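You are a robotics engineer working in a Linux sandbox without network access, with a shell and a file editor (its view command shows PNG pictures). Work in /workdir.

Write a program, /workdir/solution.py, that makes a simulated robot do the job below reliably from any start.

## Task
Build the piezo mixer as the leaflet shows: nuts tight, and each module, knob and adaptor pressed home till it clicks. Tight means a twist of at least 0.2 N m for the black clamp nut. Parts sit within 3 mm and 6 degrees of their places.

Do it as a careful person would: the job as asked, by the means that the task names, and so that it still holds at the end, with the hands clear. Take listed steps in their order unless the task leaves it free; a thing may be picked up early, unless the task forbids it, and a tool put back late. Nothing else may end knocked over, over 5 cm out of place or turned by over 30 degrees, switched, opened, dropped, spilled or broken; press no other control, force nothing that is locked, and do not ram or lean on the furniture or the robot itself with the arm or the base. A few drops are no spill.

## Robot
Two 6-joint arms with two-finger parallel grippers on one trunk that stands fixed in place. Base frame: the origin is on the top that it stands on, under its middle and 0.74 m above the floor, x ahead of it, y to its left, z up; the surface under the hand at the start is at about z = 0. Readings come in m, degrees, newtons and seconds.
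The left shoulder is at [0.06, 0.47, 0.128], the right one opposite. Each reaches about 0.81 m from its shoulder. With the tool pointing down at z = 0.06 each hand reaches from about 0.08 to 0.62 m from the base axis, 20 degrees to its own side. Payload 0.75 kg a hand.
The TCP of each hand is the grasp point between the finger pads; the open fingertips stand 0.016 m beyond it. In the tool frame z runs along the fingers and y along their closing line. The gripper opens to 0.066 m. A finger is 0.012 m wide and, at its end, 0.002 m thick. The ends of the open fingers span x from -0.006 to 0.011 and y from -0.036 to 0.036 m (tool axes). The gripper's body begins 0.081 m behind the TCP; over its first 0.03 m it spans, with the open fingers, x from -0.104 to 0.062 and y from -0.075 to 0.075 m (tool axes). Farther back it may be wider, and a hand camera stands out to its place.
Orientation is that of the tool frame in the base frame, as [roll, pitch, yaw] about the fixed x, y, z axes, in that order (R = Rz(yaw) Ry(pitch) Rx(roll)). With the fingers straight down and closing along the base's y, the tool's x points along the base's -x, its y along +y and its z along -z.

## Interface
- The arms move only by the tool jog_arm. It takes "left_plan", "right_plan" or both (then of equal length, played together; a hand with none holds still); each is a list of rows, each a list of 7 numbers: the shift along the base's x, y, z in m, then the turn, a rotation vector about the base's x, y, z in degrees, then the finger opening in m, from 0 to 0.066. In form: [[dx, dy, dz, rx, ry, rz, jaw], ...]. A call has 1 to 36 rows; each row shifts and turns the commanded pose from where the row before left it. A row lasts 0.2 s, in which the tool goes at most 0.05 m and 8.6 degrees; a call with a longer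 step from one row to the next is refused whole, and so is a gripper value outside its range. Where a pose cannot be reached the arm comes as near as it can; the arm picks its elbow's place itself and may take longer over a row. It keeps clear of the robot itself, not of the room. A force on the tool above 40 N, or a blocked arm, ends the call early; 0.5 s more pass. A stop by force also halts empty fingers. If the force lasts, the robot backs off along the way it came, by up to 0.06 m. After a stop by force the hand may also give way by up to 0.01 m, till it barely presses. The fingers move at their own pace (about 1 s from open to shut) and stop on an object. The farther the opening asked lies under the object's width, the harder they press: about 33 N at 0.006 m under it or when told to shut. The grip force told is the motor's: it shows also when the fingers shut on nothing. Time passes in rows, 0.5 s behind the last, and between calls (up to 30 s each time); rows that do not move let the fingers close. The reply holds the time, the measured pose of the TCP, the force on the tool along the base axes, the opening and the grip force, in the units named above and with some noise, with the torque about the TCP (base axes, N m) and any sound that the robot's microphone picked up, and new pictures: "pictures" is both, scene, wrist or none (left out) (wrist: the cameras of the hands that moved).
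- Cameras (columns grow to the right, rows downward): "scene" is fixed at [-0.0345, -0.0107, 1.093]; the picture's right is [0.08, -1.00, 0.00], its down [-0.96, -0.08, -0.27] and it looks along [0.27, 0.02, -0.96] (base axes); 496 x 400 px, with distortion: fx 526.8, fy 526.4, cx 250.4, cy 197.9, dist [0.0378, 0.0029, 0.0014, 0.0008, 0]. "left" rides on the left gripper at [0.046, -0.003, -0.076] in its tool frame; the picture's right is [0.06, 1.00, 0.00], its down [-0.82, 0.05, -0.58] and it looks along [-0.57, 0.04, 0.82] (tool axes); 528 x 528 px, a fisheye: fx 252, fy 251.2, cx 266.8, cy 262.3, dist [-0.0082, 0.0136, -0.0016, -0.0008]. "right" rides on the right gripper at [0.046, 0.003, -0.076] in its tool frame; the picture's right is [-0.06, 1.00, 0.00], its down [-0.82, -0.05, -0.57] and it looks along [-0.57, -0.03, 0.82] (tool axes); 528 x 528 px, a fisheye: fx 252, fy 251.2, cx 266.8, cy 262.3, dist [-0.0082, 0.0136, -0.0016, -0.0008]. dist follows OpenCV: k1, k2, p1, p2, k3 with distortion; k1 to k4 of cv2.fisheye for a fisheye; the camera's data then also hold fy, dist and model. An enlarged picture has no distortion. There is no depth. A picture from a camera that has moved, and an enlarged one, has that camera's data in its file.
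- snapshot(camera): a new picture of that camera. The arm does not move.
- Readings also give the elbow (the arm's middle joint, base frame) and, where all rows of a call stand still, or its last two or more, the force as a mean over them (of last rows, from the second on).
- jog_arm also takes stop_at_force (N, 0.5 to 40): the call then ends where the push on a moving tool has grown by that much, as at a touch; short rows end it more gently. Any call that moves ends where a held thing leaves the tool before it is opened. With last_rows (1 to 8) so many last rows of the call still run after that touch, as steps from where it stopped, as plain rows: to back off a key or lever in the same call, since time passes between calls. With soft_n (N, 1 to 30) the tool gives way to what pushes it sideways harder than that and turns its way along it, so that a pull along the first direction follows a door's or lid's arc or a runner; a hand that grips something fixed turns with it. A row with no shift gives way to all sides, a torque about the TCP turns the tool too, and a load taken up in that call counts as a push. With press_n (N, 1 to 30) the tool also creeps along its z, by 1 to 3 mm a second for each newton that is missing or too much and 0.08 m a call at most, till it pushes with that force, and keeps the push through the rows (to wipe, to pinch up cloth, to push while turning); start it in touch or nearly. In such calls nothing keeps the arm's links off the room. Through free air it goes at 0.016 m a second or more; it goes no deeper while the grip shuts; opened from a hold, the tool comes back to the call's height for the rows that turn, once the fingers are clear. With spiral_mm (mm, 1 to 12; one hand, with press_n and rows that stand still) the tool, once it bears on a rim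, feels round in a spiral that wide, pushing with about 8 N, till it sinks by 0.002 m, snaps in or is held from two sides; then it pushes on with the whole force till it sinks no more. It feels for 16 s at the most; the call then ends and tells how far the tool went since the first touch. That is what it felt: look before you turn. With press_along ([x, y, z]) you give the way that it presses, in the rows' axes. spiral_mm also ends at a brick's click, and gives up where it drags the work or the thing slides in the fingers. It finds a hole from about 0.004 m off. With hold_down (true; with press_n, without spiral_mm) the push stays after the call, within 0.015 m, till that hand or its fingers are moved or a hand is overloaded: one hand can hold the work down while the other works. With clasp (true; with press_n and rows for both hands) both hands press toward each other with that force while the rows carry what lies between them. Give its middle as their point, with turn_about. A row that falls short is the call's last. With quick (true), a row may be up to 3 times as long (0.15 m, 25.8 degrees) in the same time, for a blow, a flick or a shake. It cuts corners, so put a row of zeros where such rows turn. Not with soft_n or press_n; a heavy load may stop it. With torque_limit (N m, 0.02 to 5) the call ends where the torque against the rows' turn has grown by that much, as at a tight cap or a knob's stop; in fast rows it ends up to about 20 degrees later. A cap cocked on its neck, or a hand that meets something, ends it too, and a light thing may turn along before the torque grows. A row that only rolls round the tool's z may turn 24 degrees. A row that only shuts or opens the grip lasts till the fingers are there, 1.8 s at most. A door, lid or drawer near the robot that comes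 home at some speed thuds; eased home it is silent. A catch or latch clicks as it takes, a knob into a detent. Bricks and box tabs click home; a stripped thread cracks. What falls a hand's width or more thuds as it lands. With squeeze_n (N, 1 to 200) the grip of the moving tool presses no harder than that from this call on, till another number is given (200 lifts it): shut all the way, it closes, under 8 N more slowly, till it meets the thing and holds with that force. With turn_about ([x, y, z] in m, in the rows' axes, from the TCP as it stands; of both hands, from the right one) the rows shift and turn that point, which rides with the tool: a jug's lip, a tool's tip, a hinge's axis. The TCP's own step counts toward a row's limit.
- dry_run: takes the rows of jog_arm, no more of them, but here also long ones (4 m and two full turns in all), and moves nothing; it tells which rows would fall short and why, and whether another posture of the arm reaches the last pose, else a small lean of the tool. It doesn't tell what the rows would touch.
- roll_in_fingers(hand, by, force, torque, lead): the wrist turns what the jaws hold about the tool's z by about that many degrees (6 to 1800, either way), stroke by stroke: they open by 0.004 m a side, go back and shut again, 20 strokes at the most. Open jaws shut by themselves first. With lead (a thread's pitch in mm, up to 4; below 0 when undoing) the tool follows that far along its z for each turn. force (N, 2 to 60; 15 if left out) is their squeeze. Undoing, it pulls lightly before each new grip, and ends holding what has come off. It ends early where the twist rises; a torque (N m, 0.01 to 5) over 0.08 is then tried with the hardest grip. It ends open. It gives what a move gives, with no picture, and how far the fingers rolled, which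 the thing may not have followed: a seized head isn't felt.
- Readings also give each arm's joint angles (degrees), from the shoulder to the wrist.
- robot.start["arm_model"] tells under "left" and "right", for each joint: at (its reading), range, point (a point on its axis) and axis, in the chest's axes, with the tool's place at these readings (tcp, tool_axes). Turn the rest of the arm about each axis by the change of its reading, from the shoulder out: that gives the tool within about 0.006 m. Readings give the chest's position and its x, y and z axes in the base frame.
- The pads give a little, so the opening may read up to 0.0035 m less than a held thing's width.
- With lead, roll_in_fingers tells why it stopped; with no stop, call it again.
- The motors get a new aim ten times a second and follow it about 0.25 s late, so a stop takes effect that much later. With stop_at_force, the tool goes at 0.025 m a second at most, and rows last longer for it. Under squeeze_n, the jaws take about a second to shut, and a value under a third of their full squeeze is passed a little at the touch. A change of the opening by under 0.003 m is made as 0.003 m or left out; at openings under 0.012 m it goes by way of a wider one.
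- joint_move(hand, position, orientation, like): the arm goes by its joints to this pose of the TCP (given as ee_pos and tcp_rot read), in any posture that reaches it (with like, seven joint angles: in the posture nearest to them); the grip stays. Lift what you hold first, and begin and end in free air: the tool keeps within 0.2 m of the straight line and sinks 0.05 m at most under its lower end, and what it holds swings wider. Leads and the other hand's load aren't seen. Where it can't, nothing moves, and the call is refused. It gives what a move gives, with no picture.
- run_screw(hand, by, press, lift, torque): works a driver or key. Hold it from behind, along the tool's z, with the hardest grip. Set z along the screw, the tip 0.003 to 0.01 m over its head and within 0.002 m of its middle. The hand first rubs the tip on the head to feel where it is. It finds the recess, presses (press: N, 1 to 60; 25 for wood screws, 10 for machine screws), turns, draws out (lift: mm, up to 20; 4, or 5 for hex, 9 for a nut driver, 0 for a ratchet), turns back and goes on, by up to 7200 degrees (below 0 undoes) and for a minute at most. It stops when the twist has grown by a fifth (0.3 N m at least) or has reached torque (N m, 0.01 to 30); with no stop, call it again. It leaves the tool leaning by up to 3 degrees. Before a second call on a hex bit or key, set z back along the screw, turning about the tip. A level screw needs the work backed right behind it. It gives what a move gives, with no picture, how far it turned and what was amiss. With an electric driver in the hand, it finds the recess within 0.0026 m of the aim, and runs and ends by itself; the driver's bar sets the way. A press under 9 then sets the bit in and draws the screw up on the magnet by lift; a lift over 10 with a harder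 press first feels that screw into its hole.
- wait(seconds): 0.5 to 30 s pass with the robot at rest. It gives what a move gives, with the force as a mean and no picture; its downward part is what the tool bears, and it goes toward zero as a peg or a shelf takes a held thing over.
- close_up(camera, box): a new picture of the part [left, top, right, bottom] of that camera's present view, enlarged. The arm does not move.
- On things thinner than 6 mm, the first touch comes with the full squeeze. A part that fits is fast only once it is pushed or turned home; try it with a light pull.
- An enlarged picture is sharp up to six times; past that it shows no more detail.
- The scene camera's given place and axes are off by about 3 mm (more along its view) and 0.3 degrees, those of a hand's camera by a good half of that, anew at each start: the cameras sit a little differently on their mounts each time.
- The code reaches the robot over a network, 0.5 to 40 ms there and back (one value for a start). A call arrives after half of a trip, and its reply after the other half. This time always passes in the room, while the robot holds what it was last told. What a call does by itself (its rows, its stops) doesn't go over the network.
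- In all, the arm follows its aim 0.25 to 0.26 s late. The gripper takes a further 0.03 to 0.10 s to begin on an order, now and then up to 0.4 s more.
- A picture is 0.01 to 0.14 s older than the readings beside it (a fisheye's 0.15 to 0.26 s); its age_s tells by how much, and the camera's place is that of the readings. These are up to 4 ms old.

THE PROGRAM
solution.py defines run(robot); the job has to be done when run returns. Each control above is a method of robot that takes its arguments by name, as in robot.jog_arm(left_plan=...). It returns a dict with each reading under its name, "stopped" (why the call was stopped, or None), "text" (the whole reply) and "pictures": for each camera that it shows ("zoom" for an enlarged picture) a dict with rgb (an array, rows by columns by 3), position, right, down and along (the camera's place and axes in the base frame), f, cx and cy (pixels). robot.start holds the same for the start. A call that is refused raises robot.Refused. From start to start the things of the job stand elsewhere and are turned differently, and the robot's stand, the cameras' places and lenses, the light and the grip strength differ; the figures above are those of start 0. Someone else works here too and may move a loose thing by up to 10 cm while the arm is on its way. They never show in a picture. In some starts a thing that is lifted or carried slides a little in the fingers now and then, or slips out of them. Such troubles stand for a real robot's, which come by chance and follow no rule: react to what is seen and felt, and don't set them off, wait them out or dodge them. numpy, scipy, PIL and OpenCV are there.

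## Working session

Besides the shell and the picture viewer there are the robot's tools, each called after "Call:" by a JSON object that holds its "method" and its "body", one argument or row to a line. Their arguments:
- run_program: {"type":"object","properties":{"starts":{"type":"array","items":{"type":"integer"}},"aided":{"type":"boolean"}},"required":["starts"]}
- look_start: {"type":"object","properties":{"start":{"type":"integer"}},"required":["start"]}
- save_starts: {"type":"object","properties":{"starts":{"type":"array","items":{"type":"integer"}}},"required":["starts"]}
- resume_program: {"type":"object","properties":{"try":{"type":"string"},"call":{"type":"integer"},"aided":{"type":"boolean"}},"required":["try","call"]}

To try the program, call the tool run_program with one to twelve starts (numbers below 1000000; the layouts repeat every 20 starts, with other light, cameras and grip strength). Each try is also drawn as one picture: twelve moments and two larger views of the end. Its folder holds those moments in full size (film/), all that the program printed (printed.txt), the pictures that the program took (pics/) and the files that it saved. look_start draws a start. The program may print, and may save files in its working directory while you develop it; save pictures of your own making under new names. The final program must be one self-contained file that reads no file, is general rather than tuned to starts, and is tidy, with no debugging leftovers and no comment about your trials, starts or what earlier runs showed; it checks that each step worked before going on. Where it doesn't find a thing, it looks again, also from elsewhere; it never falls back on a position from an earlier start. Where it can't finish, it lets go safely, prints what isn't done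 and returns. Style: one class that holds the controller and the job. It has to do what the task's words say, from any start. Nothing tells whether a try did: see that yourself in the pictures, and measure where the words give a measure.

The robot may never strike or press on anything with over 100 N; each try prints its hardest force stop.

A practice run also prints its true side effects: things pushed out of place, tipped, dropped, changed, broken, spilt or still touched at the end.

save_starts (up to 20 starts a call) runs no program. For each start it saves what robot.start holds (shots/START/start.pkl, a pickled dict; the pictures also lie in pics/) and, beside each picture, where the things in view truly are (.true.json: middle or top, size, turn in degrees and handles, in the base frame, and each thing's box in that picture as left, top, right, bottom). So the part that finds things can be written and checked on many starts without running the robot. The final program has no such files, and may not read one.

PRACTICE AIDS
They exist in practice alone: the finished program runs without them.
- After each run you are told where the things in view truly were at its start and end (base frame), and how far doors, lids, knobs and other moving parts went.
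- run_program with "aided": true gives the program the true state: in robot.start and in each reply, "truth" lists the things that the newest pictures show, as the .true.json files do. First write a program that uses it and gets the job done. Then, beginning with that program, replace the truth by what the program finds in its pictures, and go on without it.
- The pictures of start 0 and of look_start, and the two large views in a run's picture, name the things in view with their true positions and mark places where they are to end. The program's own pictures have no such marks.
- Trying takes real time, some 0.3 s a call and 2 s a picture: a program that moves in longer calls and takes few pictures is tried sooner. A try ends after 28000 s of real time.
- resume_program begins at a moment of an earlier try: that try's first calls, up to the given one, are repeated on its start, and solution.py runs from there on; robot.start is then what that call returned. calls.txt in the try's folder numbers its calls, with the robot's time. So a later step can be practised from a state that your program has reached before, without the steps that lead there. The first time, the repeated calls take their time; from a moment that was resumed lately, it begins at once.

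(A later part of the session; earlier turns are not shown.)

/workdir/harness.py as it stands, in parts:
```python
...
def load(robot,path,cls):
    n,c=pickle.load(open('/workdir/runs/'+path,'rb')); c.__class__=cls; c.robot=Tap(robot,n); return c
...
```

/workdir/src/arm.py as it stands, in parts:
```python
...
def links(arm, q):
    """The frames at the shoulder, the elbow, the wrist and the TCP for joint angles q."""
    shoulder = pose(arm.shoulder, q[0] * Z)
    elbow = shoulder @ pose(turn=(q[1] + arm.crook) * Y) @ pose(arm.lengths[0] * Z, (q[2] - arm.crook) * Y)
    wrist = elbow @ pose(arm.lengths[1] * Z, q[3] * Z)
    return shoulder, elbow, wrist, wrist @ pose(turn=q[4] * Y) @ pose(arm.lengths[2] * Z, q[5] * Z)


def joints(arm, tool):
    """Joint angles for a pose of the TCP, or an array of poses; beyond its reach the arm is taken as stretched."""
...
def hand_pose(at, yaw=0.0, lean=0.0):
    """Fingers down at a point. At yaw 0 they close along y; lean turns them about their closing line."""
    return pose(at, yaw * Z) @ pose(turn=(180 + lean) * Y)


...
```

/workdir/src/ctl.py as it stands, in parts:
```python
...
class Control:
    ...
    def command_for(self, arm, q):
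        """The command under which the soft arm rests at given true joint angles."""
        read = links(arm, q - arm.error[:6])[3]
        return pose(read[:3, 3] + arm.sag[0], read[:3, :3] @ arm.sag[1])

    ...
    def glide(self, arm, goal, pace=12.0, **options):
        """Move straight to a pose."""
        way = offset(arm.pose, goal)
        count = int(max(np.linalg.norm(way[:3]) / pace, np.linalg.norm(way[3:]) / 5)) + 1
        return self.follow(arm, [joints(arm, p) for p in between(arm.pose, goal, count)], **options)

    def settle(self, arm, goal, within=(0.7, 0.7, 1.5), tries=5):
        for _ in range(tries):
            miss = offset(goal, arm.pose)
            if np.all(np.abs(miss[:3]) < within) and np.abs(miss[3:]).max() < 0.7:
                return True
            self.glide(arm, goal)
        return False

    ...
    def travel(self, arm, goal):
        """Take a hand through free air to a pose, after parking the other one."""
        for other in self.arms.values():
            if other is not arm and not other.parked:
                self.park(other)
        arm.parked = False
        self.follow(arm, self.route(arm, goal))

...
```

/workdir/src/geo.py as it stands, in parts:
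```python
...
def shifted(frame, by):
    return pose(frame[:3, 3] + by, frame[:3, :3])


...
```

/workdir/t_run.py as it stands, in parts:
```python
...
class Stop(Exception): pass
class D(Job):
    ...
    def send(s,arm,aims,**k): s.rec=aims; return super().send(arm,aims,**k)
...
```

```bash
cd /workdir; cat harness.py m.py t_push.py; cat runs/024_start4/log.txt | tail -120; ls runs/024_start4 | head -80
```

```text
import sys; sys.path.insert(0,'/workdir/src')
import pickle, re, numpy as np, cv2
from geo import *
np.set_printoptions(precision=2,suppress=True,linewidth=200)
class Tap:
    def __init__(s,robot,n=0): s._r=robot; s.n=n; s.start=robot.start; s.Refused=robot.Refused; s.loud=False; s.last=None; s.lastn=-1
    def __getattr__(s,name):
        f=getattr(s._r,name)
        def g(**k):
            r=f(**k); s.n+=1; s.last=r if 't' in r else s.last; s.lastn=s.n if 't' in r else s.lastn
            if s.loud and name!='close_up' or r.get('stopped') or 'heard' in r['text'] or 'out of reach' in r['text']: print(f'[{s.n}]',name,{a:b for a,b in k.items() if 'plan' not in a},brief(r))
            return r
        return g
def brief(r):
    return ' | '.join(l for l in r['text'].split('\n') if not re.match(r'(left|right)(_| joints allow)|chest|t:|pictures|truth',l))[:700]
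def save(c,name):
    r=c.robot; c.robot=None; pickle.dump((r.n,c),open(f'ck_{name}.pkl','wb')); c.robot=r; print('checkpoint',name,r.n)
def load(robot,path,cls):
    n,c=pickle.load(open('/workdir/runs/'+path,'rb')); c.__class__=cls; c.robot=Tap(robot,n); return c
def truth(robot,name):
    t=robot.start['truth']; t=t if isinstance(t,list) else t['things']
    return [x for x in t if name in x['name']]
count=[0]
def show(view,items,tag=''):
    im=view.rgb.copy(); back=inverse(view.pose)
    for k,(solid,frame,others) in enumerate(items):
        e=visible_edges(view,solid,back@frame,[(s,back@f) for s,f in others])
        if len(e):
            for p in project(view,carry(back@frame,e[:,:3])): cv2.circle(im,tuple(int(round(x*16)) for x in p),14,[(255,0,255),(255,128,0),(0,255,255)][k%3],-1,cv2.LINE_AA,4)
    cv2.putText(im,tag,(30,20),0,0.6,(255,0,255),2)
    cv2.imwrite(f'v{count[0]:04d}_{tag.split()[0] if tag else ""}.jpg',im[...,::-1]); count[0]+=1
import sys,glob; sys.path.insert(0,'/workdir')
from dbg import *
d=sorted(glob.glob('/workdir/runs/'+sys.argv[1]+'*'))[-1]
f=[x for a in (sys.argv[2] if len(sys.argv)>2 else 'v*').split(',') for x in sorted(glob.glob(d+'/'+a+'.jpg')+glob.glob(d+'/'+a+'.png'))]
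sl=eval('np.s_['+sys.argv[3]+']') if len(sys.argv)>3 else slice(None)
f=f[sl][:20]; n=min(len(f),4 if len(f)<=12 else 5)
mont([cv2.imread(x)[...,::-1] for x in f],n=n,scale=float(sys.argv[4]) if len(sys.argv)>4 else min(1,3/n))
print([x.split('/')[-1] for x in f])
from t_run import *
def tau_of(arm,r):
    q=joints(arm,arm.read); T=np.array(r[arm.side+'_torque'])
    Jw=np.array([np.radians(turn_of(links(arm,q+n)[3]@inverse(links(arm,q)[3])))/np.radians(.01) for n in .01*np.eye(6)])
    return leverage(arm,q,arm.read[:3,3])@arm.force+Jw@T
class P(D):
    def deliver(s,arm):
        rng=np.random.default_rng(1); rec=[]
        for centre,yaw in (((340,0,130),-50),((200,250,110),30),((450,330,110),-20)):
            base=hand_pose(centre,yaw); s.travel(arm,base)
            for i in range(24):
                goal=shifted(base,rng.normal(size=3)*((1,1,1) if i%4 else (3,3,15))*(1 if i%4!=1 else 3))
                if i%4 in(2,3): goal=shifted(arm.pose,rng.normal(size=3)*1.2)
                q0=joints(arm,arm.pose); r0=joints(arm,arm.read); q=joints(arm,goal); n=1+int(np.linalg.norm(goal[:3,3]-arm.pose[:3,3])/4)
                lead=FRICTION*np.sign(q-q0); path=np.linspace(q0,q,n+1)+lead
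                r=s.send(arm,[s.command_for(arm,p) for p in [*path,*[path[-1]]*3]]); a=dict(r0=r0,want=q-arm.error[:6],lead=lead,cmd=joints(arm,arm.aim),r1=joints(arm,arm.read),tau1=tau_of(arm,r),F1=arm.force,real1=r[arm.side+'_joint angles'])
                r=s.send(arm,[s.command_for(arm,q)]*4); a.update(cmd2=joints(arm,arm.aim),r2=joints(arm,arm.read),tau2=tau_of(arm,r),F2=arm.force); rec.append(a)
                arm.sag = arm.aim[:3, 3] - arm.read[:3, 3], arm.read[:3, :3].T @ arm.aim[:3, :3]
        pickle.dump(rec,open('rec.pkl','wb')); print(r['text'])
        raise Stop()
[296] at [ 0.57 -0.19 -0.34 -0.04  0.13  0.17] F [-3.4 -1.9 -1.3] gap 37.2
[297] shut [ 0.36 -0.5  -0.35  0.06  0.14  0.17] F [-0.5 -0.1 -0.1] gap 23.2
[299] held blue module 0.69/108 [ 371.  -273.1   79.6] tilt 1 yaw 1 d [-0.75  0.06 -0.54 -1.09  0.    0.07] 0.69/108 0.68/108
== checkpoint 298 t=799 cpu=5
[299] move blue module right w23.6 tilt 0->1 cost 12 blue
[301] held blue module 0.60/69 [347.5 -76.4  96. ] tilt 0 yaw 0 d [-0.02 -0.02  0.52  0.21 -0.01 -0.09] 0.60/69 0.57/65
[302] console 0.91 [-1.27 -0.74 -0.65 -0.03  0.01  0.08]
[309] held blue module 0.67/99 [346.1 -79.5  77.3] tilt 0 yaw 0 d [ 0.03  0.04 -0.27 -0.02 -0.29 -0.08] 0.67/99 0.68/110
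[310] console 0.86 [-0.12  0.11 -0.06  0.03 -0.01 -0.  ]
[315] over [-0.11 -0.32  0.09 -0.03  0.02  0.11] F [-0.6 -1.3 -0.9] gap 23.2
[316] in [ 0.15  0.89  1.19 -0.15 -0.1   0.01] F [-0.6 -2.2 -0.7] gap 23.2
[317] deep [-0.19  0.4  -2.54  0.05 -0.2   0.04] F [2.2 3.6 2.5] gap 23.2
[318] jog_arm {'press_n': 25, 'press_along': [0, 0, -1], 'soft_n': 2} heard: snap
[318] press 25 F [-7.2 -7.2 25.1] in console [ 19.7 -34.4  -1.6] heard: snap
[318] home [-0.25  1.55 -1.61  1.59 -0.96  0.31] F [-7.2 -7.2 25.1] gap 23.2
[319] press 2 F [ 1.   2.5 -0.8] in console [ 19.9 -34.7  -1.9] 
[322] console 0.87 [-0.06 -0.08 -0.04 -0.02  0.    0.02]
[323] seated blue module 0.75/132 [346.5 -78.1  44.8] tilt 1 yaw 0 d [ 0.19 -1.04  1.41 -1.69  0.24 -0.32] [ 0.09  0.33 -0.53  0.11 -0.83 -0.02]
== checkpoint 321 t=835 cpu=5
[323] move green module left w23.6 tilt 14->15 cost 17 green
[329] near green module 0.83/240 [371.9 193.5  36.4] tilt 0 yaw 3 d [ 1.48 -0.95  0.99 -0.47 -0.39  0.09]
[332] at [-0.37 -0.12 -1.2  -0.11 -0.23 -0.11] F [ 0.3 -0.6  0. ] gap 38.0
[333] shut [-0.27 -0.11 -1.22 -0.11 -0.23 -0.11] F [ 1.5 -1.3  0.9] gap 23.2
[335] held green module 0.82/211 [373.1 193.   80.3] tilt 1 yaw 3 d [-0.01  0.02 -0.23 -0.13  0.1   0.01] 0.82/211 0.82/211
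== checkpoint 334 t=867 cpu=7
[335] move green module left w23.6 tilt 15->15 cost 16 green
[338] held green module 0.84/234 [347.3 -40.8  83.8] tilt 1 yaw 0 d [-0.23  0.39 -0.14  0.29 -0.11 -0.02] 0.84/234 0.84/233
[339] console 0.79 [ 2.19  0.97 -0.31  0.09 -0.03 -0.04]
[342] held green module 0.84/236 [348.2 -42.3  76.5] tilt 0 yaw 0 d [-0.05 -0.15  0.12  0.12 -0.11 -0.04] 0.84/236 0.85/239
[343] console 0.80 [-0.18 -0.16 -0.19 -0.02  0.    0.04]
[349] over [-0.43  0.51 -1.31 -0.1  -0.05  0.08] F [ 0.8 -0.6 -0.1] gap 23.2
[350] in [ 0.85 -0.49  0.61 -0.    0.05  0.1 ] F [ 0.4  0.1 -0.2] gap 23.2
[351] deep [-0.26  0.06 -2.56 -0.1  -0.44 -0.16] F [-0.7  1.   0.5] gap 23.2
[352] press 25 F [-5.   9.7 22.1] in console [21.4 -2.2  5.7] 
[352] home [ 1.36 -2.17  5.65 -1.98 -0.81  0.56] F [-5.   9.7 22.1] gap 23.2
[353] press 2 F [ 1.  -2.3  2.2] in console [21.2 -2.1  3.7] 
[356] console 0.84 [ 0.12  0.29  0.18  0.05 -0.08  0.04]
[357] seated green module 0.58/66 [348.4 -42.5  48.3] tilt 2 yaw 1 d [-1.01  1.21 -0.18  3.96  0.55 -0.23] [ 0.05 -1.16  3.22  1.95 -0.35  0.4 ]
== checkpoint 355 t=902 cpu=8
[357] move white module left w23.6 tilt 0->0 cost 24 [101.7  67.3  24.8] tilt 0 yaw 0
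[360] near white module 0.77/179 [371.7 128.6  35.8] tilt 0 yaw 5 d [ 0.08  0.93  0.12 -0.13  0.26 -0.02]
[363] at [ 0.13 -0.86  1.83  0.04  0.2   0.17] F [-2.2  3.  -1.2] gap 37.2
[364] shut [ 0.13 -0.76  1.83  0.04  0.2   0.17] F [ 0.5 -0.1  1.2] gap 23.2
[366] held white module 0.77/149 [370.7 128.1  77. ] tilt 1 yaw 4 d [-0.47 -0.29 -0.18 -0.28  0.36 -0.11] 0.77/149 0.78/158
== checkpoint 365 t=920 cpu=9
[366] move white module left w23.6 tilt 2->1 cost 24 [101.7  67.3  24.8] tilt 0 yaw 0
[368] held white module 0.64/78 [103.   68.8  83.5] tilt 4 yaw 0 d [-0.96  0.76 -0.02 -3.04 -0.26  0.02] 0.64/78 0.64/74
== checkpoint 367 t=928 cpu=9
[368] move white module left w23.6 tilt 2->4 cost 24 [101.7  67.3  24.8] tilt 0 yaw 0
[370] held white module 0.66/68 [99.5 68.2 76. ] tilt 0 yaw -0 d [-0.11  0.16  1.15 -0.52 -0.01 -0.02] 0.66/68 0.65/72
[372] down [ 1.36 -0.8   8.08 -0.64 -0.22 -0.13] F [-0.1  1.9 12.2] gap 23.2
== checkpoint 374 t=938 cpu=9
[374] move white module right w23.6 tilt 1->0 cost 12 white
[380] near white module 0.64/89 [104.2  69.5  29.6] tilt 1 yaw -1 d [ 1.05  3.08 -3.2   1.08 -0.03 -0.53]
[385] at [ 1.38  0.24 -3.8  -0.15 -0.14  0.23] F [-1.5 -4.8 -1.3] gap 37.2
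[386] shut [ 0.36 -0.23 -3.91 -0.04 -0.43  0.22] F [0.7 5.7 1.9] gap 23.2
[388] held white module 0.59/69 [104.1  73.1  77.8] tilt 0 yaw -1 d [-0.66  1.23 -0.01  0.09  0.29  0.28] 0.59/69 0.59/67
== checkpoint 387 t=976 cpu=10
[388] move white module right w23.6 tilt 1->1 cost 12 white
[391] held white module 0.64/71 [ 348.  -113.2  104. ] tilt 8 yaw -3 d [ 0.14 -1.31 -0.3   3.59 -7.64 -2.9 ] 0.53/46 0.64/71
== checkpoint 390 t=986 cpu=11
[391] move white module right w23.6 tilt 2->8 cost 13 white
[393] held white module 0.67/81 [ 349.2 -114.9  101.1] tilt 5 yaw 0 d [ 0.61 -0.5   2.35  4.39 -1.38  0.06] 0.62/64 0.67/81
== checkpoint 392 t=989 cpu=11
[393] move white module right w23.6 tilt 8->11 cost 17 white
[395] held white module 0.66/79 [ 348.4 -114.6   92.5] tilt 4 yaw 1 d [-0.61  0.05 -2.21 -3.8   2.19  0.73] 0.55/46 0.66/79
== checkpoint 394 t=991 cpu=12
[395] move white module right w23.6 tilt 12->7 cost 13 white
[397] held white module 0.63/97 [ 347.9 -111.7   84.4] tilt 7 yaw 1 d [-0.67  0.28 -3.65 -5.48  2.58  0.57] 0.66/80 0.63/97
== checkpoint 396 t=994 cpu=12
[397] move white module right w23.6 tilt 8->4 cost 12 white
[399] held white module 0.68/112 [ 349.1 -111.8   93.2] tilt 4 yaw 1 d [ 0.07  0.85 -2.01  0.63  4.31  1.4 ] 0.64/97 0.68/112
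== checkpoint 398 t=996 cpu=12
[399] move white module right w23.6 tilt 4->1 cost 12 white
[401] held white module 0.69/121 [ 349.5 -114.    94.8] tilt 0 yaw 1 d [ 0.02 -0.05 -0.41 -0.07 -0.15 -0.07] 0.69/121 0.68/118
[402] console 0.75 [-2.   -1.09 -0.71  0.11 -0.08  0.03]
[409] held white module 0.70/126 [ 346.7 -115.2   75.7] tilt 0 yaw 0 d [-0.28 -0.05 -0.01  0.07 -0.1   0.07] 0.70/126 0.70/128
[410] console 0.73 [-0.52 -0.06 -0.08  0.05 -0.09  0.03]
[414] over [-0.01  0.22  0.5  -0.09 -0.01 -0.15] F [-0.1 -0.4 -0.7] gap 23.2
[415] in [-0.11 -0.15 -1.54  0.1  -0.12 -0.12] F [ 1.7  1.9 -0.2] gap 23.2
[416] deep [-0.02  0.7  -4.29  0.29 -0.23 -0.2 ] F [-5.4 -3.7 -0.8] gap 23.2
[417] press 25 F [-6.1 -6.4 19.6] in console [ 21.4 -67.9   3.3] 
[417] home [ 1.45  4.06  3.35  1.81 -1.33  0.2 ] F [-6.1 -6.4 19.6] gap 23.6
[418] press 2 F [3.5 4.4 8.8] in console [ 21.1 -68.7   3.7] 
[421] console 0.73 [ 0.17  0.47  1.01  0.12  0.02 -0.01]
[422] seated white module 0.55/60 [ 347.6 -112.6   51.2] tilt 1 yaw 0 d [ 0.34 -1.32  3.59 -1.03  1.75 -0.49] [ 1.19  1.44  6.43  0.07  1.03 -0.28]
== checkpoint 420 t=1025 cpu=13
[422] move red module left w23.6 tilt 40->39 cost 27 [204.5 182.3  33.8] tilt 0 yaw 60
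[428] near red module 0.66/96 [426.2 319.4  17.6] tilt 78 yaw 171 d [ 0.47  0.74  0.06  0.47 -0.39  0.08]
[432] at [-1.79 -0.02 -1.65  0.    0.1  -0.35] F [ 1.1 -0.4 -0.8] gap 37.2
[433] shut [-2.08 -0.25 -1.38  0.16 -0.   -0.27] F [ 1.7 -0.8  0.6] gap 23.2
[435] held red module 0.79/97 [427.7 319.2  65.2] tilt 78 yaw 169 d [ 0.31  0.42 -1.59  0.05  1.76  0.23] 0.75/82 0.79/97
== checkpoint 434 t=1061 cpu=14
[435] move red module left w23.6 tilt 39->39 cost 25 [204.5 182.3  33.8] tilt 0 yaw 60
[438] held red module 0.83/121 [206.4 183.4  91.6] tilt 5 yaw 62 d [ 0.4   0.    0.32  4.09 -0.71  0.58] 0.78/98 0.83/121
== checkpoint 437 t=1071 cpu=14
[438] move red module left w23.6 tilt 40->35 cost 25 [204.4 182.4  33.8] tilt 0 yaw 30
[440] held red module 0.87/129 [203.9 181.6  83.2] tilt 1 yaw 30 d [-0.12 -0.58 -0.18 -0.31  0.21  0.  ] 0.87/129 0.87/134
[442] down [ 0.42  0.7   1.54  0.36  0.   -0.53] F [ 1.8 -1.   7.4] gap 23.2
== checkpoint 444 t=1082 cpu=15
[444] move red module left w23.6 tilt 0->1 cost 12 red
[447] near red module 0.72/127 [204.  183.8  35.4] tilt 0 yaw 29 d [-0.05  0.67  0.06 -0.81  0.01 -0.28]
[449] at [ 0.22  0.42 -1.    0.2  -0.03 -0.16] F [-1.3  2.2 -1.5] gap 37.2
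[450] shut [-0.02  0.52 -1.08  0.09 -0.13 -0.16] F [ 1.  -1.2  1.3] gap 23.2
[452] held red module 0.69/112 [204.  185.   83.6] tilt 1 yaw 29 d [-0.24 -0.59 -0.18  0.72  0.07 -0.08] 0.69/112 0.72/123
== checkpoint 451 t=1097 cpu=15
[452] move red module left w23.6 tilt 0->0 cost 12 red
[455] held red module 0.74/138 [345.4  27.1  92.1] tilt 1 yaw 1 d [-0.11  0.04 -0.29  0.05  0.04  0.01] 0.74/138 0.77/152
[456] console 0.69 [ 2.23  0.2  -1.22 -0.27 -0.01 -0.07]
[463] held red module 0.73/130 [346.8  31.9  78.9] tilt 0 yaw 0 d [ 0.85  0.33  1.18 -0.17  0.15  0.04] 0.73/130 0.74/133
[464] console 0.75 [ 0.55 -0.07  0.08 -0.06  0.08  0.01]
[470] over [ 0.18 -0.9   1.43 -0.05 -0.13  0.21] F [-2.7  6.  -2. ] gap 23.2
[471] in [ 1.12 -0.18 -1.05 -0.04  0.1  -0.27] F [-3.5  5.5 -1.8] gap 23.2
[472] deep [ 0.56  0.2  -4.36 -0.07 -0.02  0.1 ] F [0.  3.6 1.2] gap 23.2
[473] jog_arm {'press_n': 25, 'press_along': [0, 0, -1], 'soft_n': 2} heard: snap
[473] press 25 F [-5.8  7.2 23.5] in console [21.  70.7  0.8] heard: snap
[473] home [ 1.02 -1.3   0.8  -1.23 -1.07  0.23] F [-5.8  7.2 23.5] gap 23.2
[474] press 2 F [ 3.6 -3.8  4.9] in console [20.8 70.9  0.6] 
[477] console 0.76 [-0.13  0.1   0.97 -0.09  0.12 -0.03]
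[478] seated red module 0.77/142 [348.1  29.9  45.4] tilt 1 yaw 1 d [-1.02  0.91  0.46  2.57  0.56  0.16] [-0.18 -0.3   0.24  1.13 -0.64  0.48]
calls.txt
ck_264_738.3.pkl
ck_288_776.6.pkl
ck_298_799.4.pkl
ck_321_835.3.pkl
ck_334_866.9.pkl
ck_355_902.5.pkl
ck_365_919.9.pkl
ck_367_928.1.pkl
ck_374_938.0.pkl
ck_387_975.6.pkl
ck_390_985.6.pkl
ck_392_988.8.pkl
ck_394_991.4.pkl
ck_396_993.7.pkl
ck_398_996.4.pkl
ck_420_1025.4.pkl
ck_434_1060.8.pkl
ck_437_1070.7.pkl
ck_444_1082.0.pkl
ck_451_1097.3.pkl
film
film.png
log.txt
pics
printed.txt
solution.py
v0260_near.jpg
v0265_held.jpg
v0268_held.jpg
v0269_console.jpg
v0275_held.jpg
v0276_console.jpg
v0289_console.jpg
v0290_seated.jpg
v0294_near.jpg
v0299_held.jpg
v0301_held.jpg
v0302_console.jpg
v0309_held.jpg
v0310_console.jpg
v0322_console.jpg
v0323_seated.jpg
v0329_near.jpg
v0335_held.jpg
v0338_held.jpg
v0339_console.jpg
v0342_held.jpg
v0343_console.jpg
v0356_console.jpg
v0357_seated.jpg
v0360_near.jpg
v0366_held.jpg
v0368_held.jpg
v0370_held.jpg
v0380_near.jpg
v0388_held.jpg
v0391_held.jpg
v0393_held.jpg
v0395_held.jpg
v0397_held.jpg
v0399_held.jpg
v0401_held.jpg
v0402_console.jpg
v0409_held.jpg
v0410_console.jpg
v0421_console.jpg
v0422_seated.jpg
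v0428_near.jpg
v0435_held.jpg
v0438_held.jpg
v0440_held.jpg
v0447_near.jpg
v0452_held.jpg
v0455_held.jpg
v0456_console.jpg
v0463_held.jpg
v0464_console.jpg
v0477_console.jpg
v0478_seated.jpg
```

View /workdir/runs/024_start4/film.png

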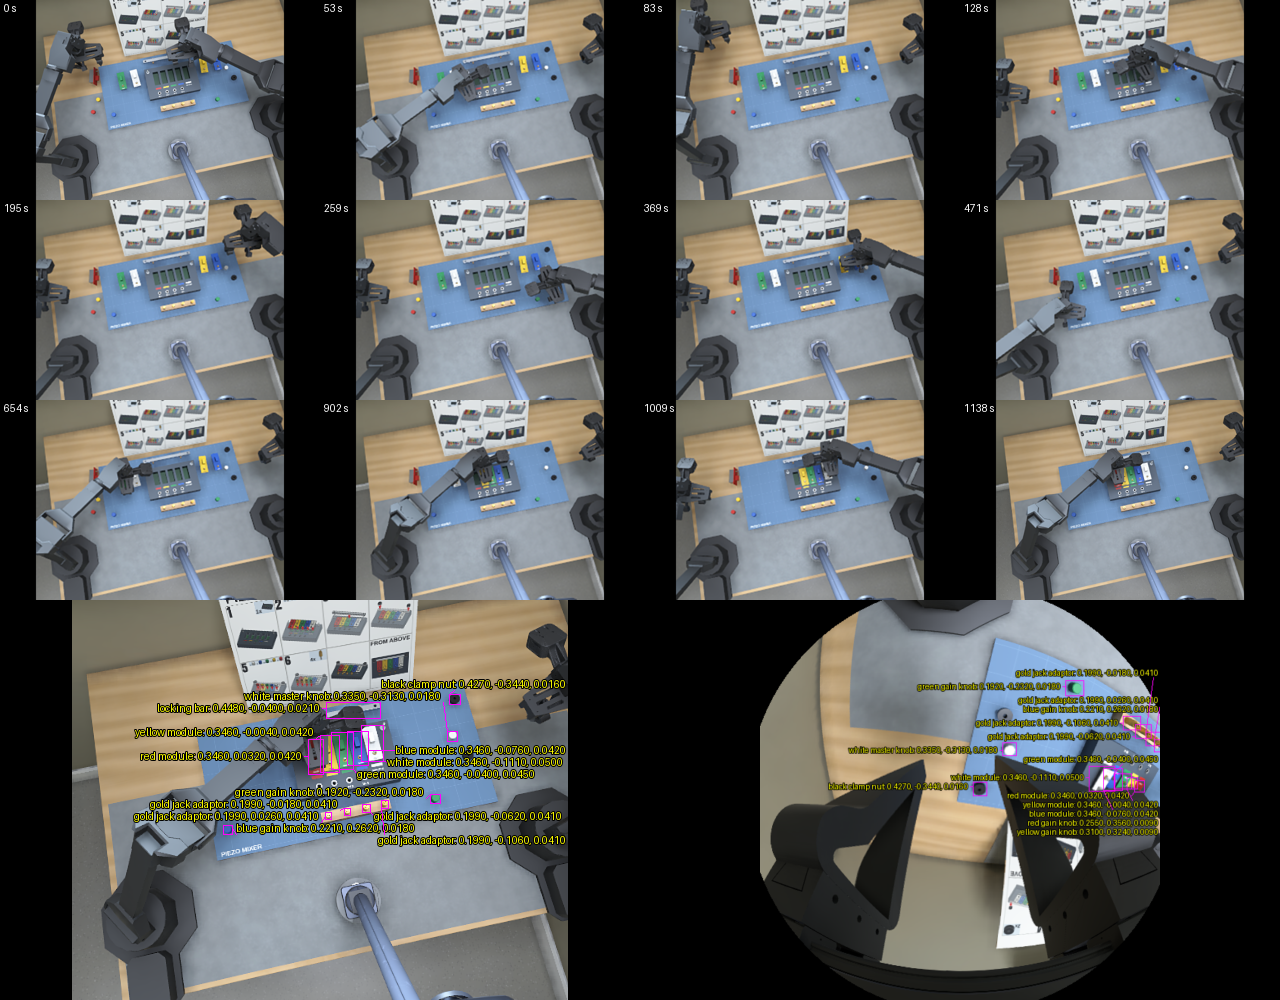

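```bash
cd /workdir; python m.py 024_start4 'v0329*,v0338*,v0342*,v0343*,v0357*,v0380*,v0391*,v0393*,v0401*,v0409*,v0422*,v0478*' ; cat runs/024_start4/printed.txt | tail -40 | cut -c1-400
```

```text
['v0329_near.jpg', 'v0338_held.jpg', 'v0342_held.jpg', 'v0343_console.jpg', 'v0357_seated.jpg', 'v0380_near.jpg', 'v0391_held.jpg', 'v0393_held.jpg', 'v0401_held.jpg', 'v0409_held.jpg', 'v0422_seated.jpg', 'v0478_seated.jpg']
loaded /workdir/runs/023_start4/ck_255_706.2.pkl

end calls 478 cpu 16 left {'locking bar': ['only'], 'clamp nut': ['left', 'right'], 'knob': ['red', 'yellow', 'green', 'blue', 'white'], 'adaptor': ['IN 1', 'IN 2', 'IN 3', 'IN 4']}
```

View /workdir/tmp/m.png

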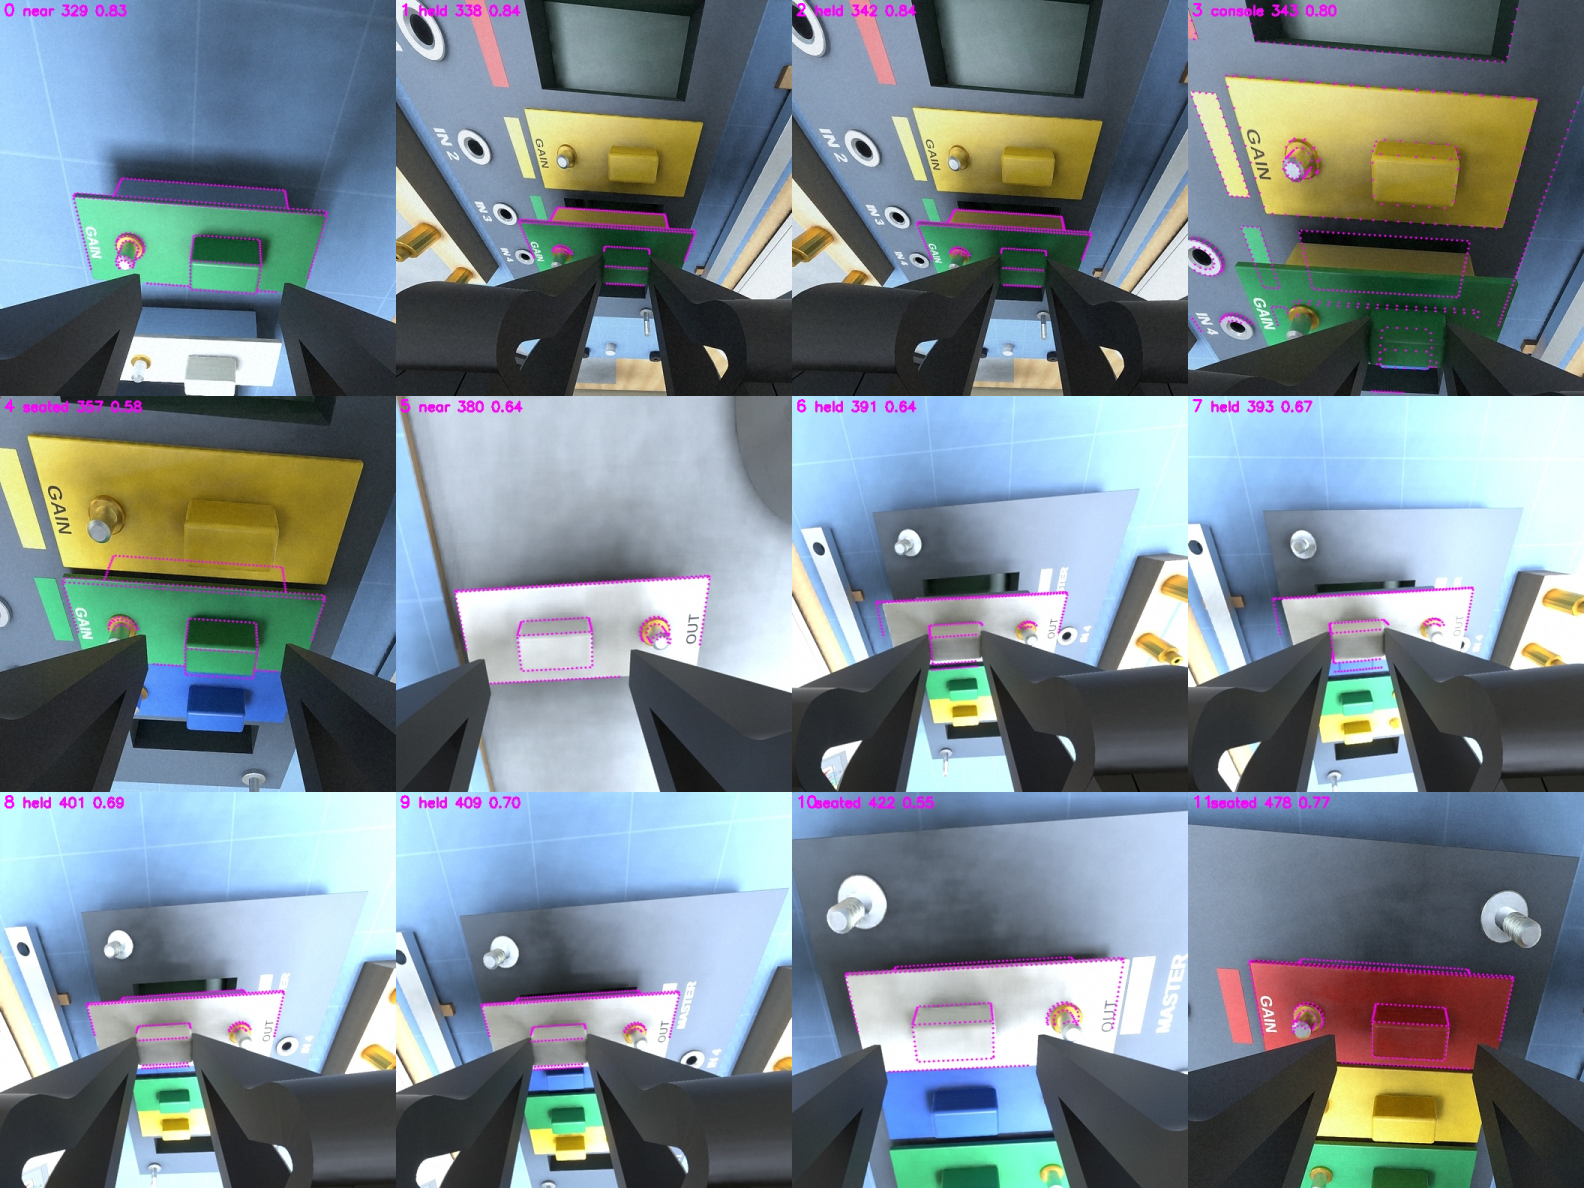

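```bash
cd /workdir; cat > t_push.py <<'EOF'
from t_run import *
class P(D):
    def shake(s,arm,q,top=1.35,low=0.45,n=12,hold=2):
        amps=np.linspace(top,low,n)*(-1.0)**np.arange(n)
        W=np.array([1,1,-1,1,1,1])
        rows=[s.command_for(arm,q+a*FRICTION*W) for a in amps for _ in range(hold)]+[s.command_for(arm,q)]
        r=s.send(arm,rows)
        arm.sag = arm.aim[:3, 3] - arm.read[:3, 3], arm.read[:3, :3].T @ arm.aim[:3, :3]
    def deliver(s,arm):
        rng=np.random.default_rng(1)
        for centre,yaw in (((340,0,130),-50),((200,250,110),30),((450,330,110),-20)):
            base=hand_pose(centre,yaw); s.travel(arm,base)
            for kw in (dict(),dict(top=1.6,low=0.6,n=16),dict(top=2.0,low=0.6,n=30,hold=1)):
                print(centre,kw)
                for i in range(4):
                    goal=shifted(base,rng.normal(size=3)*(3,3,12))
                    s.glide(arm,goal); out=[(arm.pose-goal)[:3,3]]
                    for j in range(3):
                        s.shake(arm,joints(arm,goal),**kw); out.append((arm.pose-goal)[:3,3])
                    print('  ',*np.round(out,1),joints(arm,arm.pose)-joints(arm,goal))
        raise Stop()
EOF
python -c "import solution"
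```

```text
(no output)
```

Call:
{"method": "resume_program", "body": {
  "try": "024_start4",
  "call": 334
}}

```text
start 4: the program ran to its end; ended at 1659 s after 150 calls; force stops 0; side effects: mx green is still touched; picture: runs/029_start4/film.png
truly, at the start (base frame, m): locking bar middle [0.448, -0.04, 0.021], turned -90.0 degrees; red module middle [0.427, 0.324, 0.016], turned 80.0 degrees; yellow module middle [0.37, -0.205, 0.032], turned -94.0 degrees; green module middle [0.37, 0.195, 0.032], turned -88.0 degrees; blue module middle [0.371, -0.27, 0.032], turned -90.0 degrees; white module middle [0.37, 0.13, 0.032], turned -86.0 degrees; red gain knob middle [0.255, 0.356, 0.009], turned 178.0 degrees; yellow gain knob middle [0.31, 0.324, 0.009], turned -54.0 degrees; green gain knob middle [0.192, -0.232, 0.018], turned -42.0 degrees; blue gain knob middle [0.221, 0.262, 0.018], turned 10.0 degrees; white master knob middle [0.335, -0.313, 0.018], turned 120.0 degrees; gold jack adaptor middle [0.199, 0.026, 0.041], turned -88.0 degrees; gold jack adaptor middle [0.199, -0.018, 0.041], turned -89.0 degrees; gold jack adaptor middle [0.199, -0.062, 0.041], turned -91.0 degrees; gold jack adaptor middle [0.199, -0.106, 0.041], turned -91.0 degrees; black clamp nut middle [0.427, -0.344, 0.016], turned 58.0 degrees
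truly, at the end (base frame, m): locking bar middle [0.448, -0.04, 0.021], turned -90.0 degrees; red module middle [0.427, 0.32, 0.016], turned 78.0 degrees; yellow module middle [0.346, -0.004, 0.042], turned -90.0 degrees; green module middle [0.444, 0.318, 0.056], turned -21.0 degrees; blue module middle [0.345, -0.076, 0.042], turned -90.0 degrees; white module middle [0.371, 0.13, 0.032], turned -86.0 degrees; red gain knob middle [0.255, 0.356, 0.009], turned 178.0 degrees; yellow gain knob middle [0.31, 0.324, 0.009], turned -54.0 degrees; green gain knob middle [0.192, -0.232, 0.018], turned -42.0 degrees; blue gain knob middle [0.221, 0.262, 0.018], turned 10.0 degrees; white master knob middle [0.335, -0.313, 0.018], turned 120.0 degrees; gold jack adaptor middle [0.199, 0.026, 0.041], turned -88.0 degrees; gold jack adaptor middle [0.199, -0.018, 0.041], turned -89.0 degrees; gold jack adaptor middle [0.199, -0.062, 0.041], turned -91.0 degrees; gold jack adaptor middle [0.199, -0.106, 0.041], turned -91.0 degrees; black clamp nut middle [0.427, -0.344, 0.016], turned 59.0 degrees
867.0
loaded /workdir/runs/024_start4/ck_334_866.9.pkl

end calls 484 cpu 1 left {'module': ['red', 'green', 'white'], 'locking bar': ['only'], 'clamp nut': ['left', 'right'], 'knob': ['red', 'yellow', 'green', 'blue', 'white'], 'adaptor': ['IN 1', 'IN 2', 'IN 3', 'IN 4']}
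```

```bash
cd /workdir; cat runs/029_start4/log.txt
```

```text
(340, 0, 130) {}
   [ 0.4 -1.2 -1. ] [ 0.3  2.  -1.3] [ 0.6 -1.6  6.7] [-0.8  0.9  0. ] [-0.04 -0.37  0.67  0.02 -0.26  0.06]
   [ 0.3 -1.1 -2.9] [ 0.1  0.2 -0.4] [ 0.1  0.4 -0. ] [0.5 0.1 6.4] [ 0.04 -0.42 -0.46  0.05  0.34  0.24]
   [-0.2  0.1  5.4] [-0.4 -0.6 -7.8] [-0.1  0.3 -3.1] [-0.4 -0.6  3.1] [-0.02 -0.02 -0.54 -0.13  0.38  0.21]
   [-0.7  0.8  5.9] [ 0.  -0.3 -0.8] [ 0.8 -0.3 -0.1] [-0.  -1.   0.5] [-0.08  0.3  -0.65  0.05  0.31  0.16]
(340, 0, 130) {'top': 1.6, 'low': 0.6, 'n': 16}
   [ -0.9   2.2 -11.2] [ 0.8 -1.2  4.8] [-0.4  0.2  3.6] [ 0.3 -0.3  3.3] [ 0.01 -0.19 -0.29  0.    0.16 -0.21]
   [-0.9  0.3  1.9] [ 1.   0.5 -6.8] [ 0.  -0.9 -1.6] [ 0.4  0.1 -2.8] [ 0.05  0.18  0.2  -0.01 -0.22 -0.23]
   [ 0.9 -0.5  0.1] [-1.2 -0.5  0.8] [ 0.2  1.9 -1.3] [-1.  -0.8  5.9] [-0.12  0.15 -1.42 -0.03  1.17 -0.46]
   [-0.1 -0.7 -5.9] [1.2 0.2 5.8] [-0.3  1.3  0.5] [ 0.3 -0.8  3.3] [ 0.02 -0.03 -0.58 -0.08  0.24 -0.07]
(340, 0, 130) {'top': 2.0, 'low': 0.6, 'n': 30, 'hold': 1}
   [0.3 1.1 0.2] [-0.9  0.1 -0.6] [-0.3  0.1 -2. ] [ 0.6 -0.4  2.9] [ 0.04  0.1  -0.74 -0.01  0.48 -0.06]
   [ -0.2  -0.9 -10. ] [ 0.4 -0.3  0.7] [-0.8  0.6  0.9] [ 0.5 -0.4  0.6] [ 0.03 -0.11  0.08 -0.02 -0.24  0.31]
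   [-0.2  0.1 10.8] [ 0.1  0.2 -3. ] [-0.2 -0.2 -3.5] [-0.3 -0.   0.6] [-0.03  0.02 -0.14  0.03  0.16  0.04]
   [  0.2  -0.2 -11.1] [ 0.3 -0.5  6.9] [-0.7  0.   6.1] [ 0.8 -0.7  0.6] [ 0.03 -0.13  0.12  0.02 -0.4   0.06]
(200, 250, 110) {}
   [-0.6  1.5  1.3] [-0.9  0.  -0.5] [ 0.5 -0.5 -0.2] [ 0.2 -0.3  0.3] [-0.06 -0.01 -0.04  0.08 -0.04 -0.13]
   [-0.7  0.1  0.3] [ 0.9  0.4 -0.1] [-0.4 -0.  -0.4] [ 0.3  0.7 -0.3] [ 0.09 -0.1   0.17  0.06 -0.14  0.36]
   [ 0.4 -1.4  0.3] [0.4 0.3 0.2] [-0.4  0.  -0. ] [ 0.6  0.  -0.5] [-0.04  0.08  0.03  0.22 -0.13 -0.23]
   [ 0.5  0.1 -0.4] [-0.7 -0.1  0.4] [-0.   0.2 -0.1] [-0.1  0.1 -0.3] [-0.04 -0.06  0.11  0.04 -0.13  0.08]
(200, 250, 110) {'top': 1.6, 'low': 0.6, 'n': 16}
   [-1.1 -0.1  0.3] [1.7 0.1 0.1] [-0.4 -0.3  0.5] [ 0.   0.2 -0.9] [ 0.05  0.04  0.15 -0.03 -0.21  0.14]
   [ 0.7 -0.9  0.3] [-2.   1.7 -0. ] [ 0.9 -0.4  0.2] [ 0.1 -0.5  0.8] [ 0.01  0.06 -0.23 -0.08  0.22 -0.1 ]
   [ 0.9 -0.1 -0.1] [-0.7  0.2 -0.9] [ 0.3 -0.5 -0.1] [ 0.1  0.9 -0.2] [ 0.12 -0.04  0.08  0.02  0.09  0.01]
   [ 1.2 -1.   1.1] [-1.1 -0.3 -0.9] [-0.   1.3  0.4] [-0.8  0.7  0.4] [-0.08 -0.24  0.16  0.01  0.06 -0.2 ]
(200, 250, 110) {'top': 2.0, 'low': 0.6, 'n': 30, 'hold': 1}
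   [1.  0.2 0.8] [-0.  -0.8 -0.8] [-0.4  0.2  0. ] [-0.5  0.7  0.4] [ 0.08 -0.13  0.04 -0.14  0.18  0.4 ]
   [ 0.2  0.5 -1. ] [-0.  -1.   0.3] [ 0.8 -0.4 -0.2] [0.3 1.  0.1] [ 0.22 -0.17  0.15 -0.08 -0.03  0.3 ]
   [-0.3  0.6  1.6] [-0.7 -1.1 -0.5] [ 0.5  0.  -0.9] [-0.7  0.4 -0.5] [-0.12  0.12 -0.01  0.06  0.18 -0.13]
   [ 0.8 -0.9 -0.7] [-0.7 -0.   0.1] [0.3 0.6 0.7] [ 0.2 -1.2  0.8] [-0.03 -0.13 -0.04 -0.1  -0.24  0.  ]
(450, 330, 110) {}
   [ 0.7 -0.2 -3.6] [0.5 0.5 0.2] [-1.1 -0.3  1.7] [ 0.9 -0.3  0.7] [-0.01 -0.11  0.02  0.01 -0.3  -0.12]
   [-0.6  0.5  3.1] [ 1.3 -0.7  2.5] [ 1.2 -0.1  1.7] [0.6 0.6 1.1] [ 0.12 -0.13 -0.02 -0.01 -0.05  0.19]
   [ -3.6   0.4 -13.1] [ 0.5 -0.9  2.4] [ 1.4 -0.   1.7] [-1.5 -0.   0.1] [-0.05 -0.11  0.15 -0.05  0.2   0.09]
   [-0.6  0.3  1.7] [ 0.7  0.4 -1.2] [-0.6  0.8 -1.9] [-0.  -0.9 -0.8] [-0.09  0.14 -0.03 -0.03 -0.06  0.13]
(450, 330, 110) {'top': 1.6, 'low': 0.6, 'n': 16}
   [ 0.7  0.2 -1.7] [ 0.3 -0.2  2.8] [-1.1  0.3  0.6] [-0.3 -0.7 -0.5] [-0.03 -0.05  0.18 -0.17 -0.24  0.01]
   [ 0.2  0.9 -2. ] [ 0.7 -0.2  4. ] [ 0.1 -0.2 -1.7] [0.4 0.5 0.5] [ 0.09 -0.06 -0.02 -0.02 -0.04  0.36]
   [-0.5 -0.4  2.7] [ 0.2 -0.1 -1.6] [ 0.2  1.3 -2.3] [ 0.1 -0.2  0.9] [ 0.02 -0.09 -0.06 -0.1   0.05  0.05]
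   [ 1.2 -1.7  7.8] [1.2 0.6 5.5] [1.6 1.7 2.3] [0.4 1.2 2. ] [ 0.05 -0.35  0.1   0.27 -0.07 -0.03]
(450, 330, 110) {'top': 2.0, 'low': 0.6, 'n': 30, 'hold': 1}
   [-3.7 -1.1 -4.9] [-0.9 -1.1 -5. ] [-1.1  0.5 -4.5] [ 0.6  0.6 -3.2] [ 0.12  0.46 -0.03 -0.01 -0.15  0.27]
   [-0.8 -0.9 -2.7] [ 0.8 -0.   0.7] [0.2 0.1 0.9] [ 0.6 -0.   2.4] [ 0.04 -0.19 -0.21 -0.04  0.14  0.  ]
   [ 0.1 -1.2 -1.8] [0.1 1.2 0. ] [-1.   0.4  0.4] [ 0.9 -0.2  2. ] [-0.01 -0.17 -0.15  0.06 -0.05 -0.25]
   [-1.7 -0.2  2.8] [0.5 0.3 0.3] [ 0.9  0.7 -0.9] [ 0.1 -0.5 -1.4] [-0.    0.21 -0.03 -0.12 -0.07  0.2 ]
```

```bash
cd /workdir; cat > t_push.py <<'EOF'
from t_run import *
class P(D):
    def deliver(s,arm):
        rec=[]
        for centre,yaw in (((340,0,130),-50),((330,200,130),-20)):
            base=hand_pose(centre,yaw); s.travel(arm,base); s.settle(arm,base)
            for j in (0,1,2,4):
                c=joints(arm,arm.aim); r0=joints(arm,arm.read); st=[0.04,0.14,0.09,0,0.06][j]; out=[]; d=0
                for k in [1]*14+[0]*3+[-1]*20+[0]*3+[1]*6:
                    d+=k*st
                    r=s.send(arm,[links(arm,c+d*np.eye(6)[j])[3]]); out.append((d,*(joints(arm,arm.read)-r0)))
                rec.append((centre,j,np.array(out)))
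        pickle.dump(rec,open('rec.pkl','wb'))
        raise Stop()
EOF
python -c "import solution"
```

```text
(no output)
```

Call:
{"method": "resume_program", "body": {
  "try": "024_start4",
  "call": 334
}}

```text
start 4: the program ran to its end; ended at 1173 s after 376 calls; force stops 0; side effects: mx green is still touched; picture: runs/030_start4/film.png
truly, at the start (base frame, m): locking bar middle [0.448, -0.04, 0.021], turned -90.0 degrees; red module middle [0.427, 0.324, 0.016], turned 80.0 degrees; yellow module middle [0.37, -0.205, 0.032], turned -94.0 degrees; green module middle [0.37, 0.195, 0.032], turned -88.0 degrees; blue module middle [0.371, -0.27, 0.032], turned -90.0 degrees; white module middle [0.37, 0.13, 0.032], turned -86.0 degrees; red gain knob middle [0.255, 0.356, 0.009], turned 178.0 degrees; yellow gain knob middle [0.31, 0.324, 0.009], turned -54.0 degrees; green gain knob middle [0.192, -0.232, 0.018], turned -42.0 degrees; blue gain knob middle [0.221, 0.262, 0.018], turned 10.0 degrees; white master knob middle [0.335, -0.313, 0.018], turned 120.0 degrees; gold jack adaptor middle [0.199, 0.026, 0.041], turned -88.0 degrees; gold jack adaptor middle [0.199, -0.018, 0.041], turned -89.0 degrees; gold jack adaptor middle [0.199, -0.062, 0.041], turned -91.0 degrees; gold jack adaptor middle [0.199, -0.106, 0.041], turned -91.0 degrees; black clamp nut middle [0.427, -0.344, 0.016], turned 58.0 degrees
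truly, at the end (base frame, m): locking bar middle [0.448, -0.04, 0.021], turned -90.0 degrees; red module middle [0.427, 0.324, 0.016], turned 80.0 degrees; yellow module middle [0.346, -0.004, 0.042], turned -90.0 degrees; green module middle [0.32, 0.195, 0.102], turned -20.0 degrees; blue module middle [0.345, -0.076, 0.042], turned -90.0 degrees; white module middle [0.371, 0.13, 0.032], turned -86.0 degrees; red gain knob middle [0.255, 0.356, 0.009], turned 178.0 degrees; yellow gain knob middle [0.31, 0.324, 0.009], turned -54.0 degrees; green gain knob middle [0.192, -0.232, 0.018], turned -42.0 degrees; blue gain knob middle [0.221, 0.262, 0.018], turned 10.0 degrees; white master knob middle [0.335, -0.313, 0.018], turned 120.0 degrees; gold jack adaptor middle [0.199, 0.026, 0.041], turned -88.0 degrees; gold jack adaptor middle [0.199, -0.018, 0.041], turned -89.0 degrees; gold jack adaptor middle [0.199, -0.062, 0.041], turned -91.0 degrees; gold jack adaptor middle [0.199, -0.106, 0.041], turned -91.0 degrees; black clamp nut middle [0.427, -0.344, 0.016], turned 59.0 degrees
867.0
loaded /workdir/runs/024_start4/ck_334_866.9.pkl

end calls 710 cpu 1 left {'module': ['red', 'green', 'white'], 'locking bar': ['only'], 'clamp nut': ['left', 'right'], 'knob': ['red', 'yellow', 'green', 'blue', 'white'], 'adaptor': ['IN 1', 'IN 2', 'IN 3', 'IN 4']}
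```

```bash
cd /workdir; cat > tmp/plot.py <<'EOF'
import numpy as np, cv2
COL=[(0,0,0),(255,0,0),(0,160,0),(0,0,255),(200,0,200),(0,180,180),(200,140,0)]
def panel(series,title,w=400,h=300):
    im=np.full((h,w,3),255,np.uint8); lo=min(np.min(s) for s in series); hi=max(np.max(s) for s in series); n=max(len(s) for s in series)
    f=lambda i,v:(int(10+i*(w-20)/max(n-1,1)),int(h-10-(v-lo)/(hi-lo+1e-9)*(h-40)))
    cv2.line(im,f(0,0),f(n-1,0),(200,200,200))
    for s,c in zip(series,COL):
        for i in range(len(s)):
            if i: cv2.line(im,f(i-1,s[i-1]),f(i,s[i]),c,1,cv2.LINE_AA)
            cv2.circle(im,f(i,s[i]),1,c,-1)
    cv2.putText(im,f'{title} [{lo:.2f},{hi:.2f}]',(5,18),0,0.5,(0,0,0),1); return im
def grid(ps,n=4):
    while len(ps)%n: ps.append(np.full_like(ps[0],255))
    cv2.imwrite('/workdir/tmp/m.png',np.vstack([np.hstack(ps[i:i+n]) for i in range(0,len(ps),n)])[...,::-1])
EOF
python - <<'EOF'
import sys; sys.path.insert(0,'/workdir/tmp')
from plot import *; import pickle
rec=pickle.load(open('/workdir/runs/030_start4/rec.pkl','rb'))
grid([panel(list(o.T),f'{c} J{j+1}') for c,j,o in rec])
EOF
```

```text
(no output)
```

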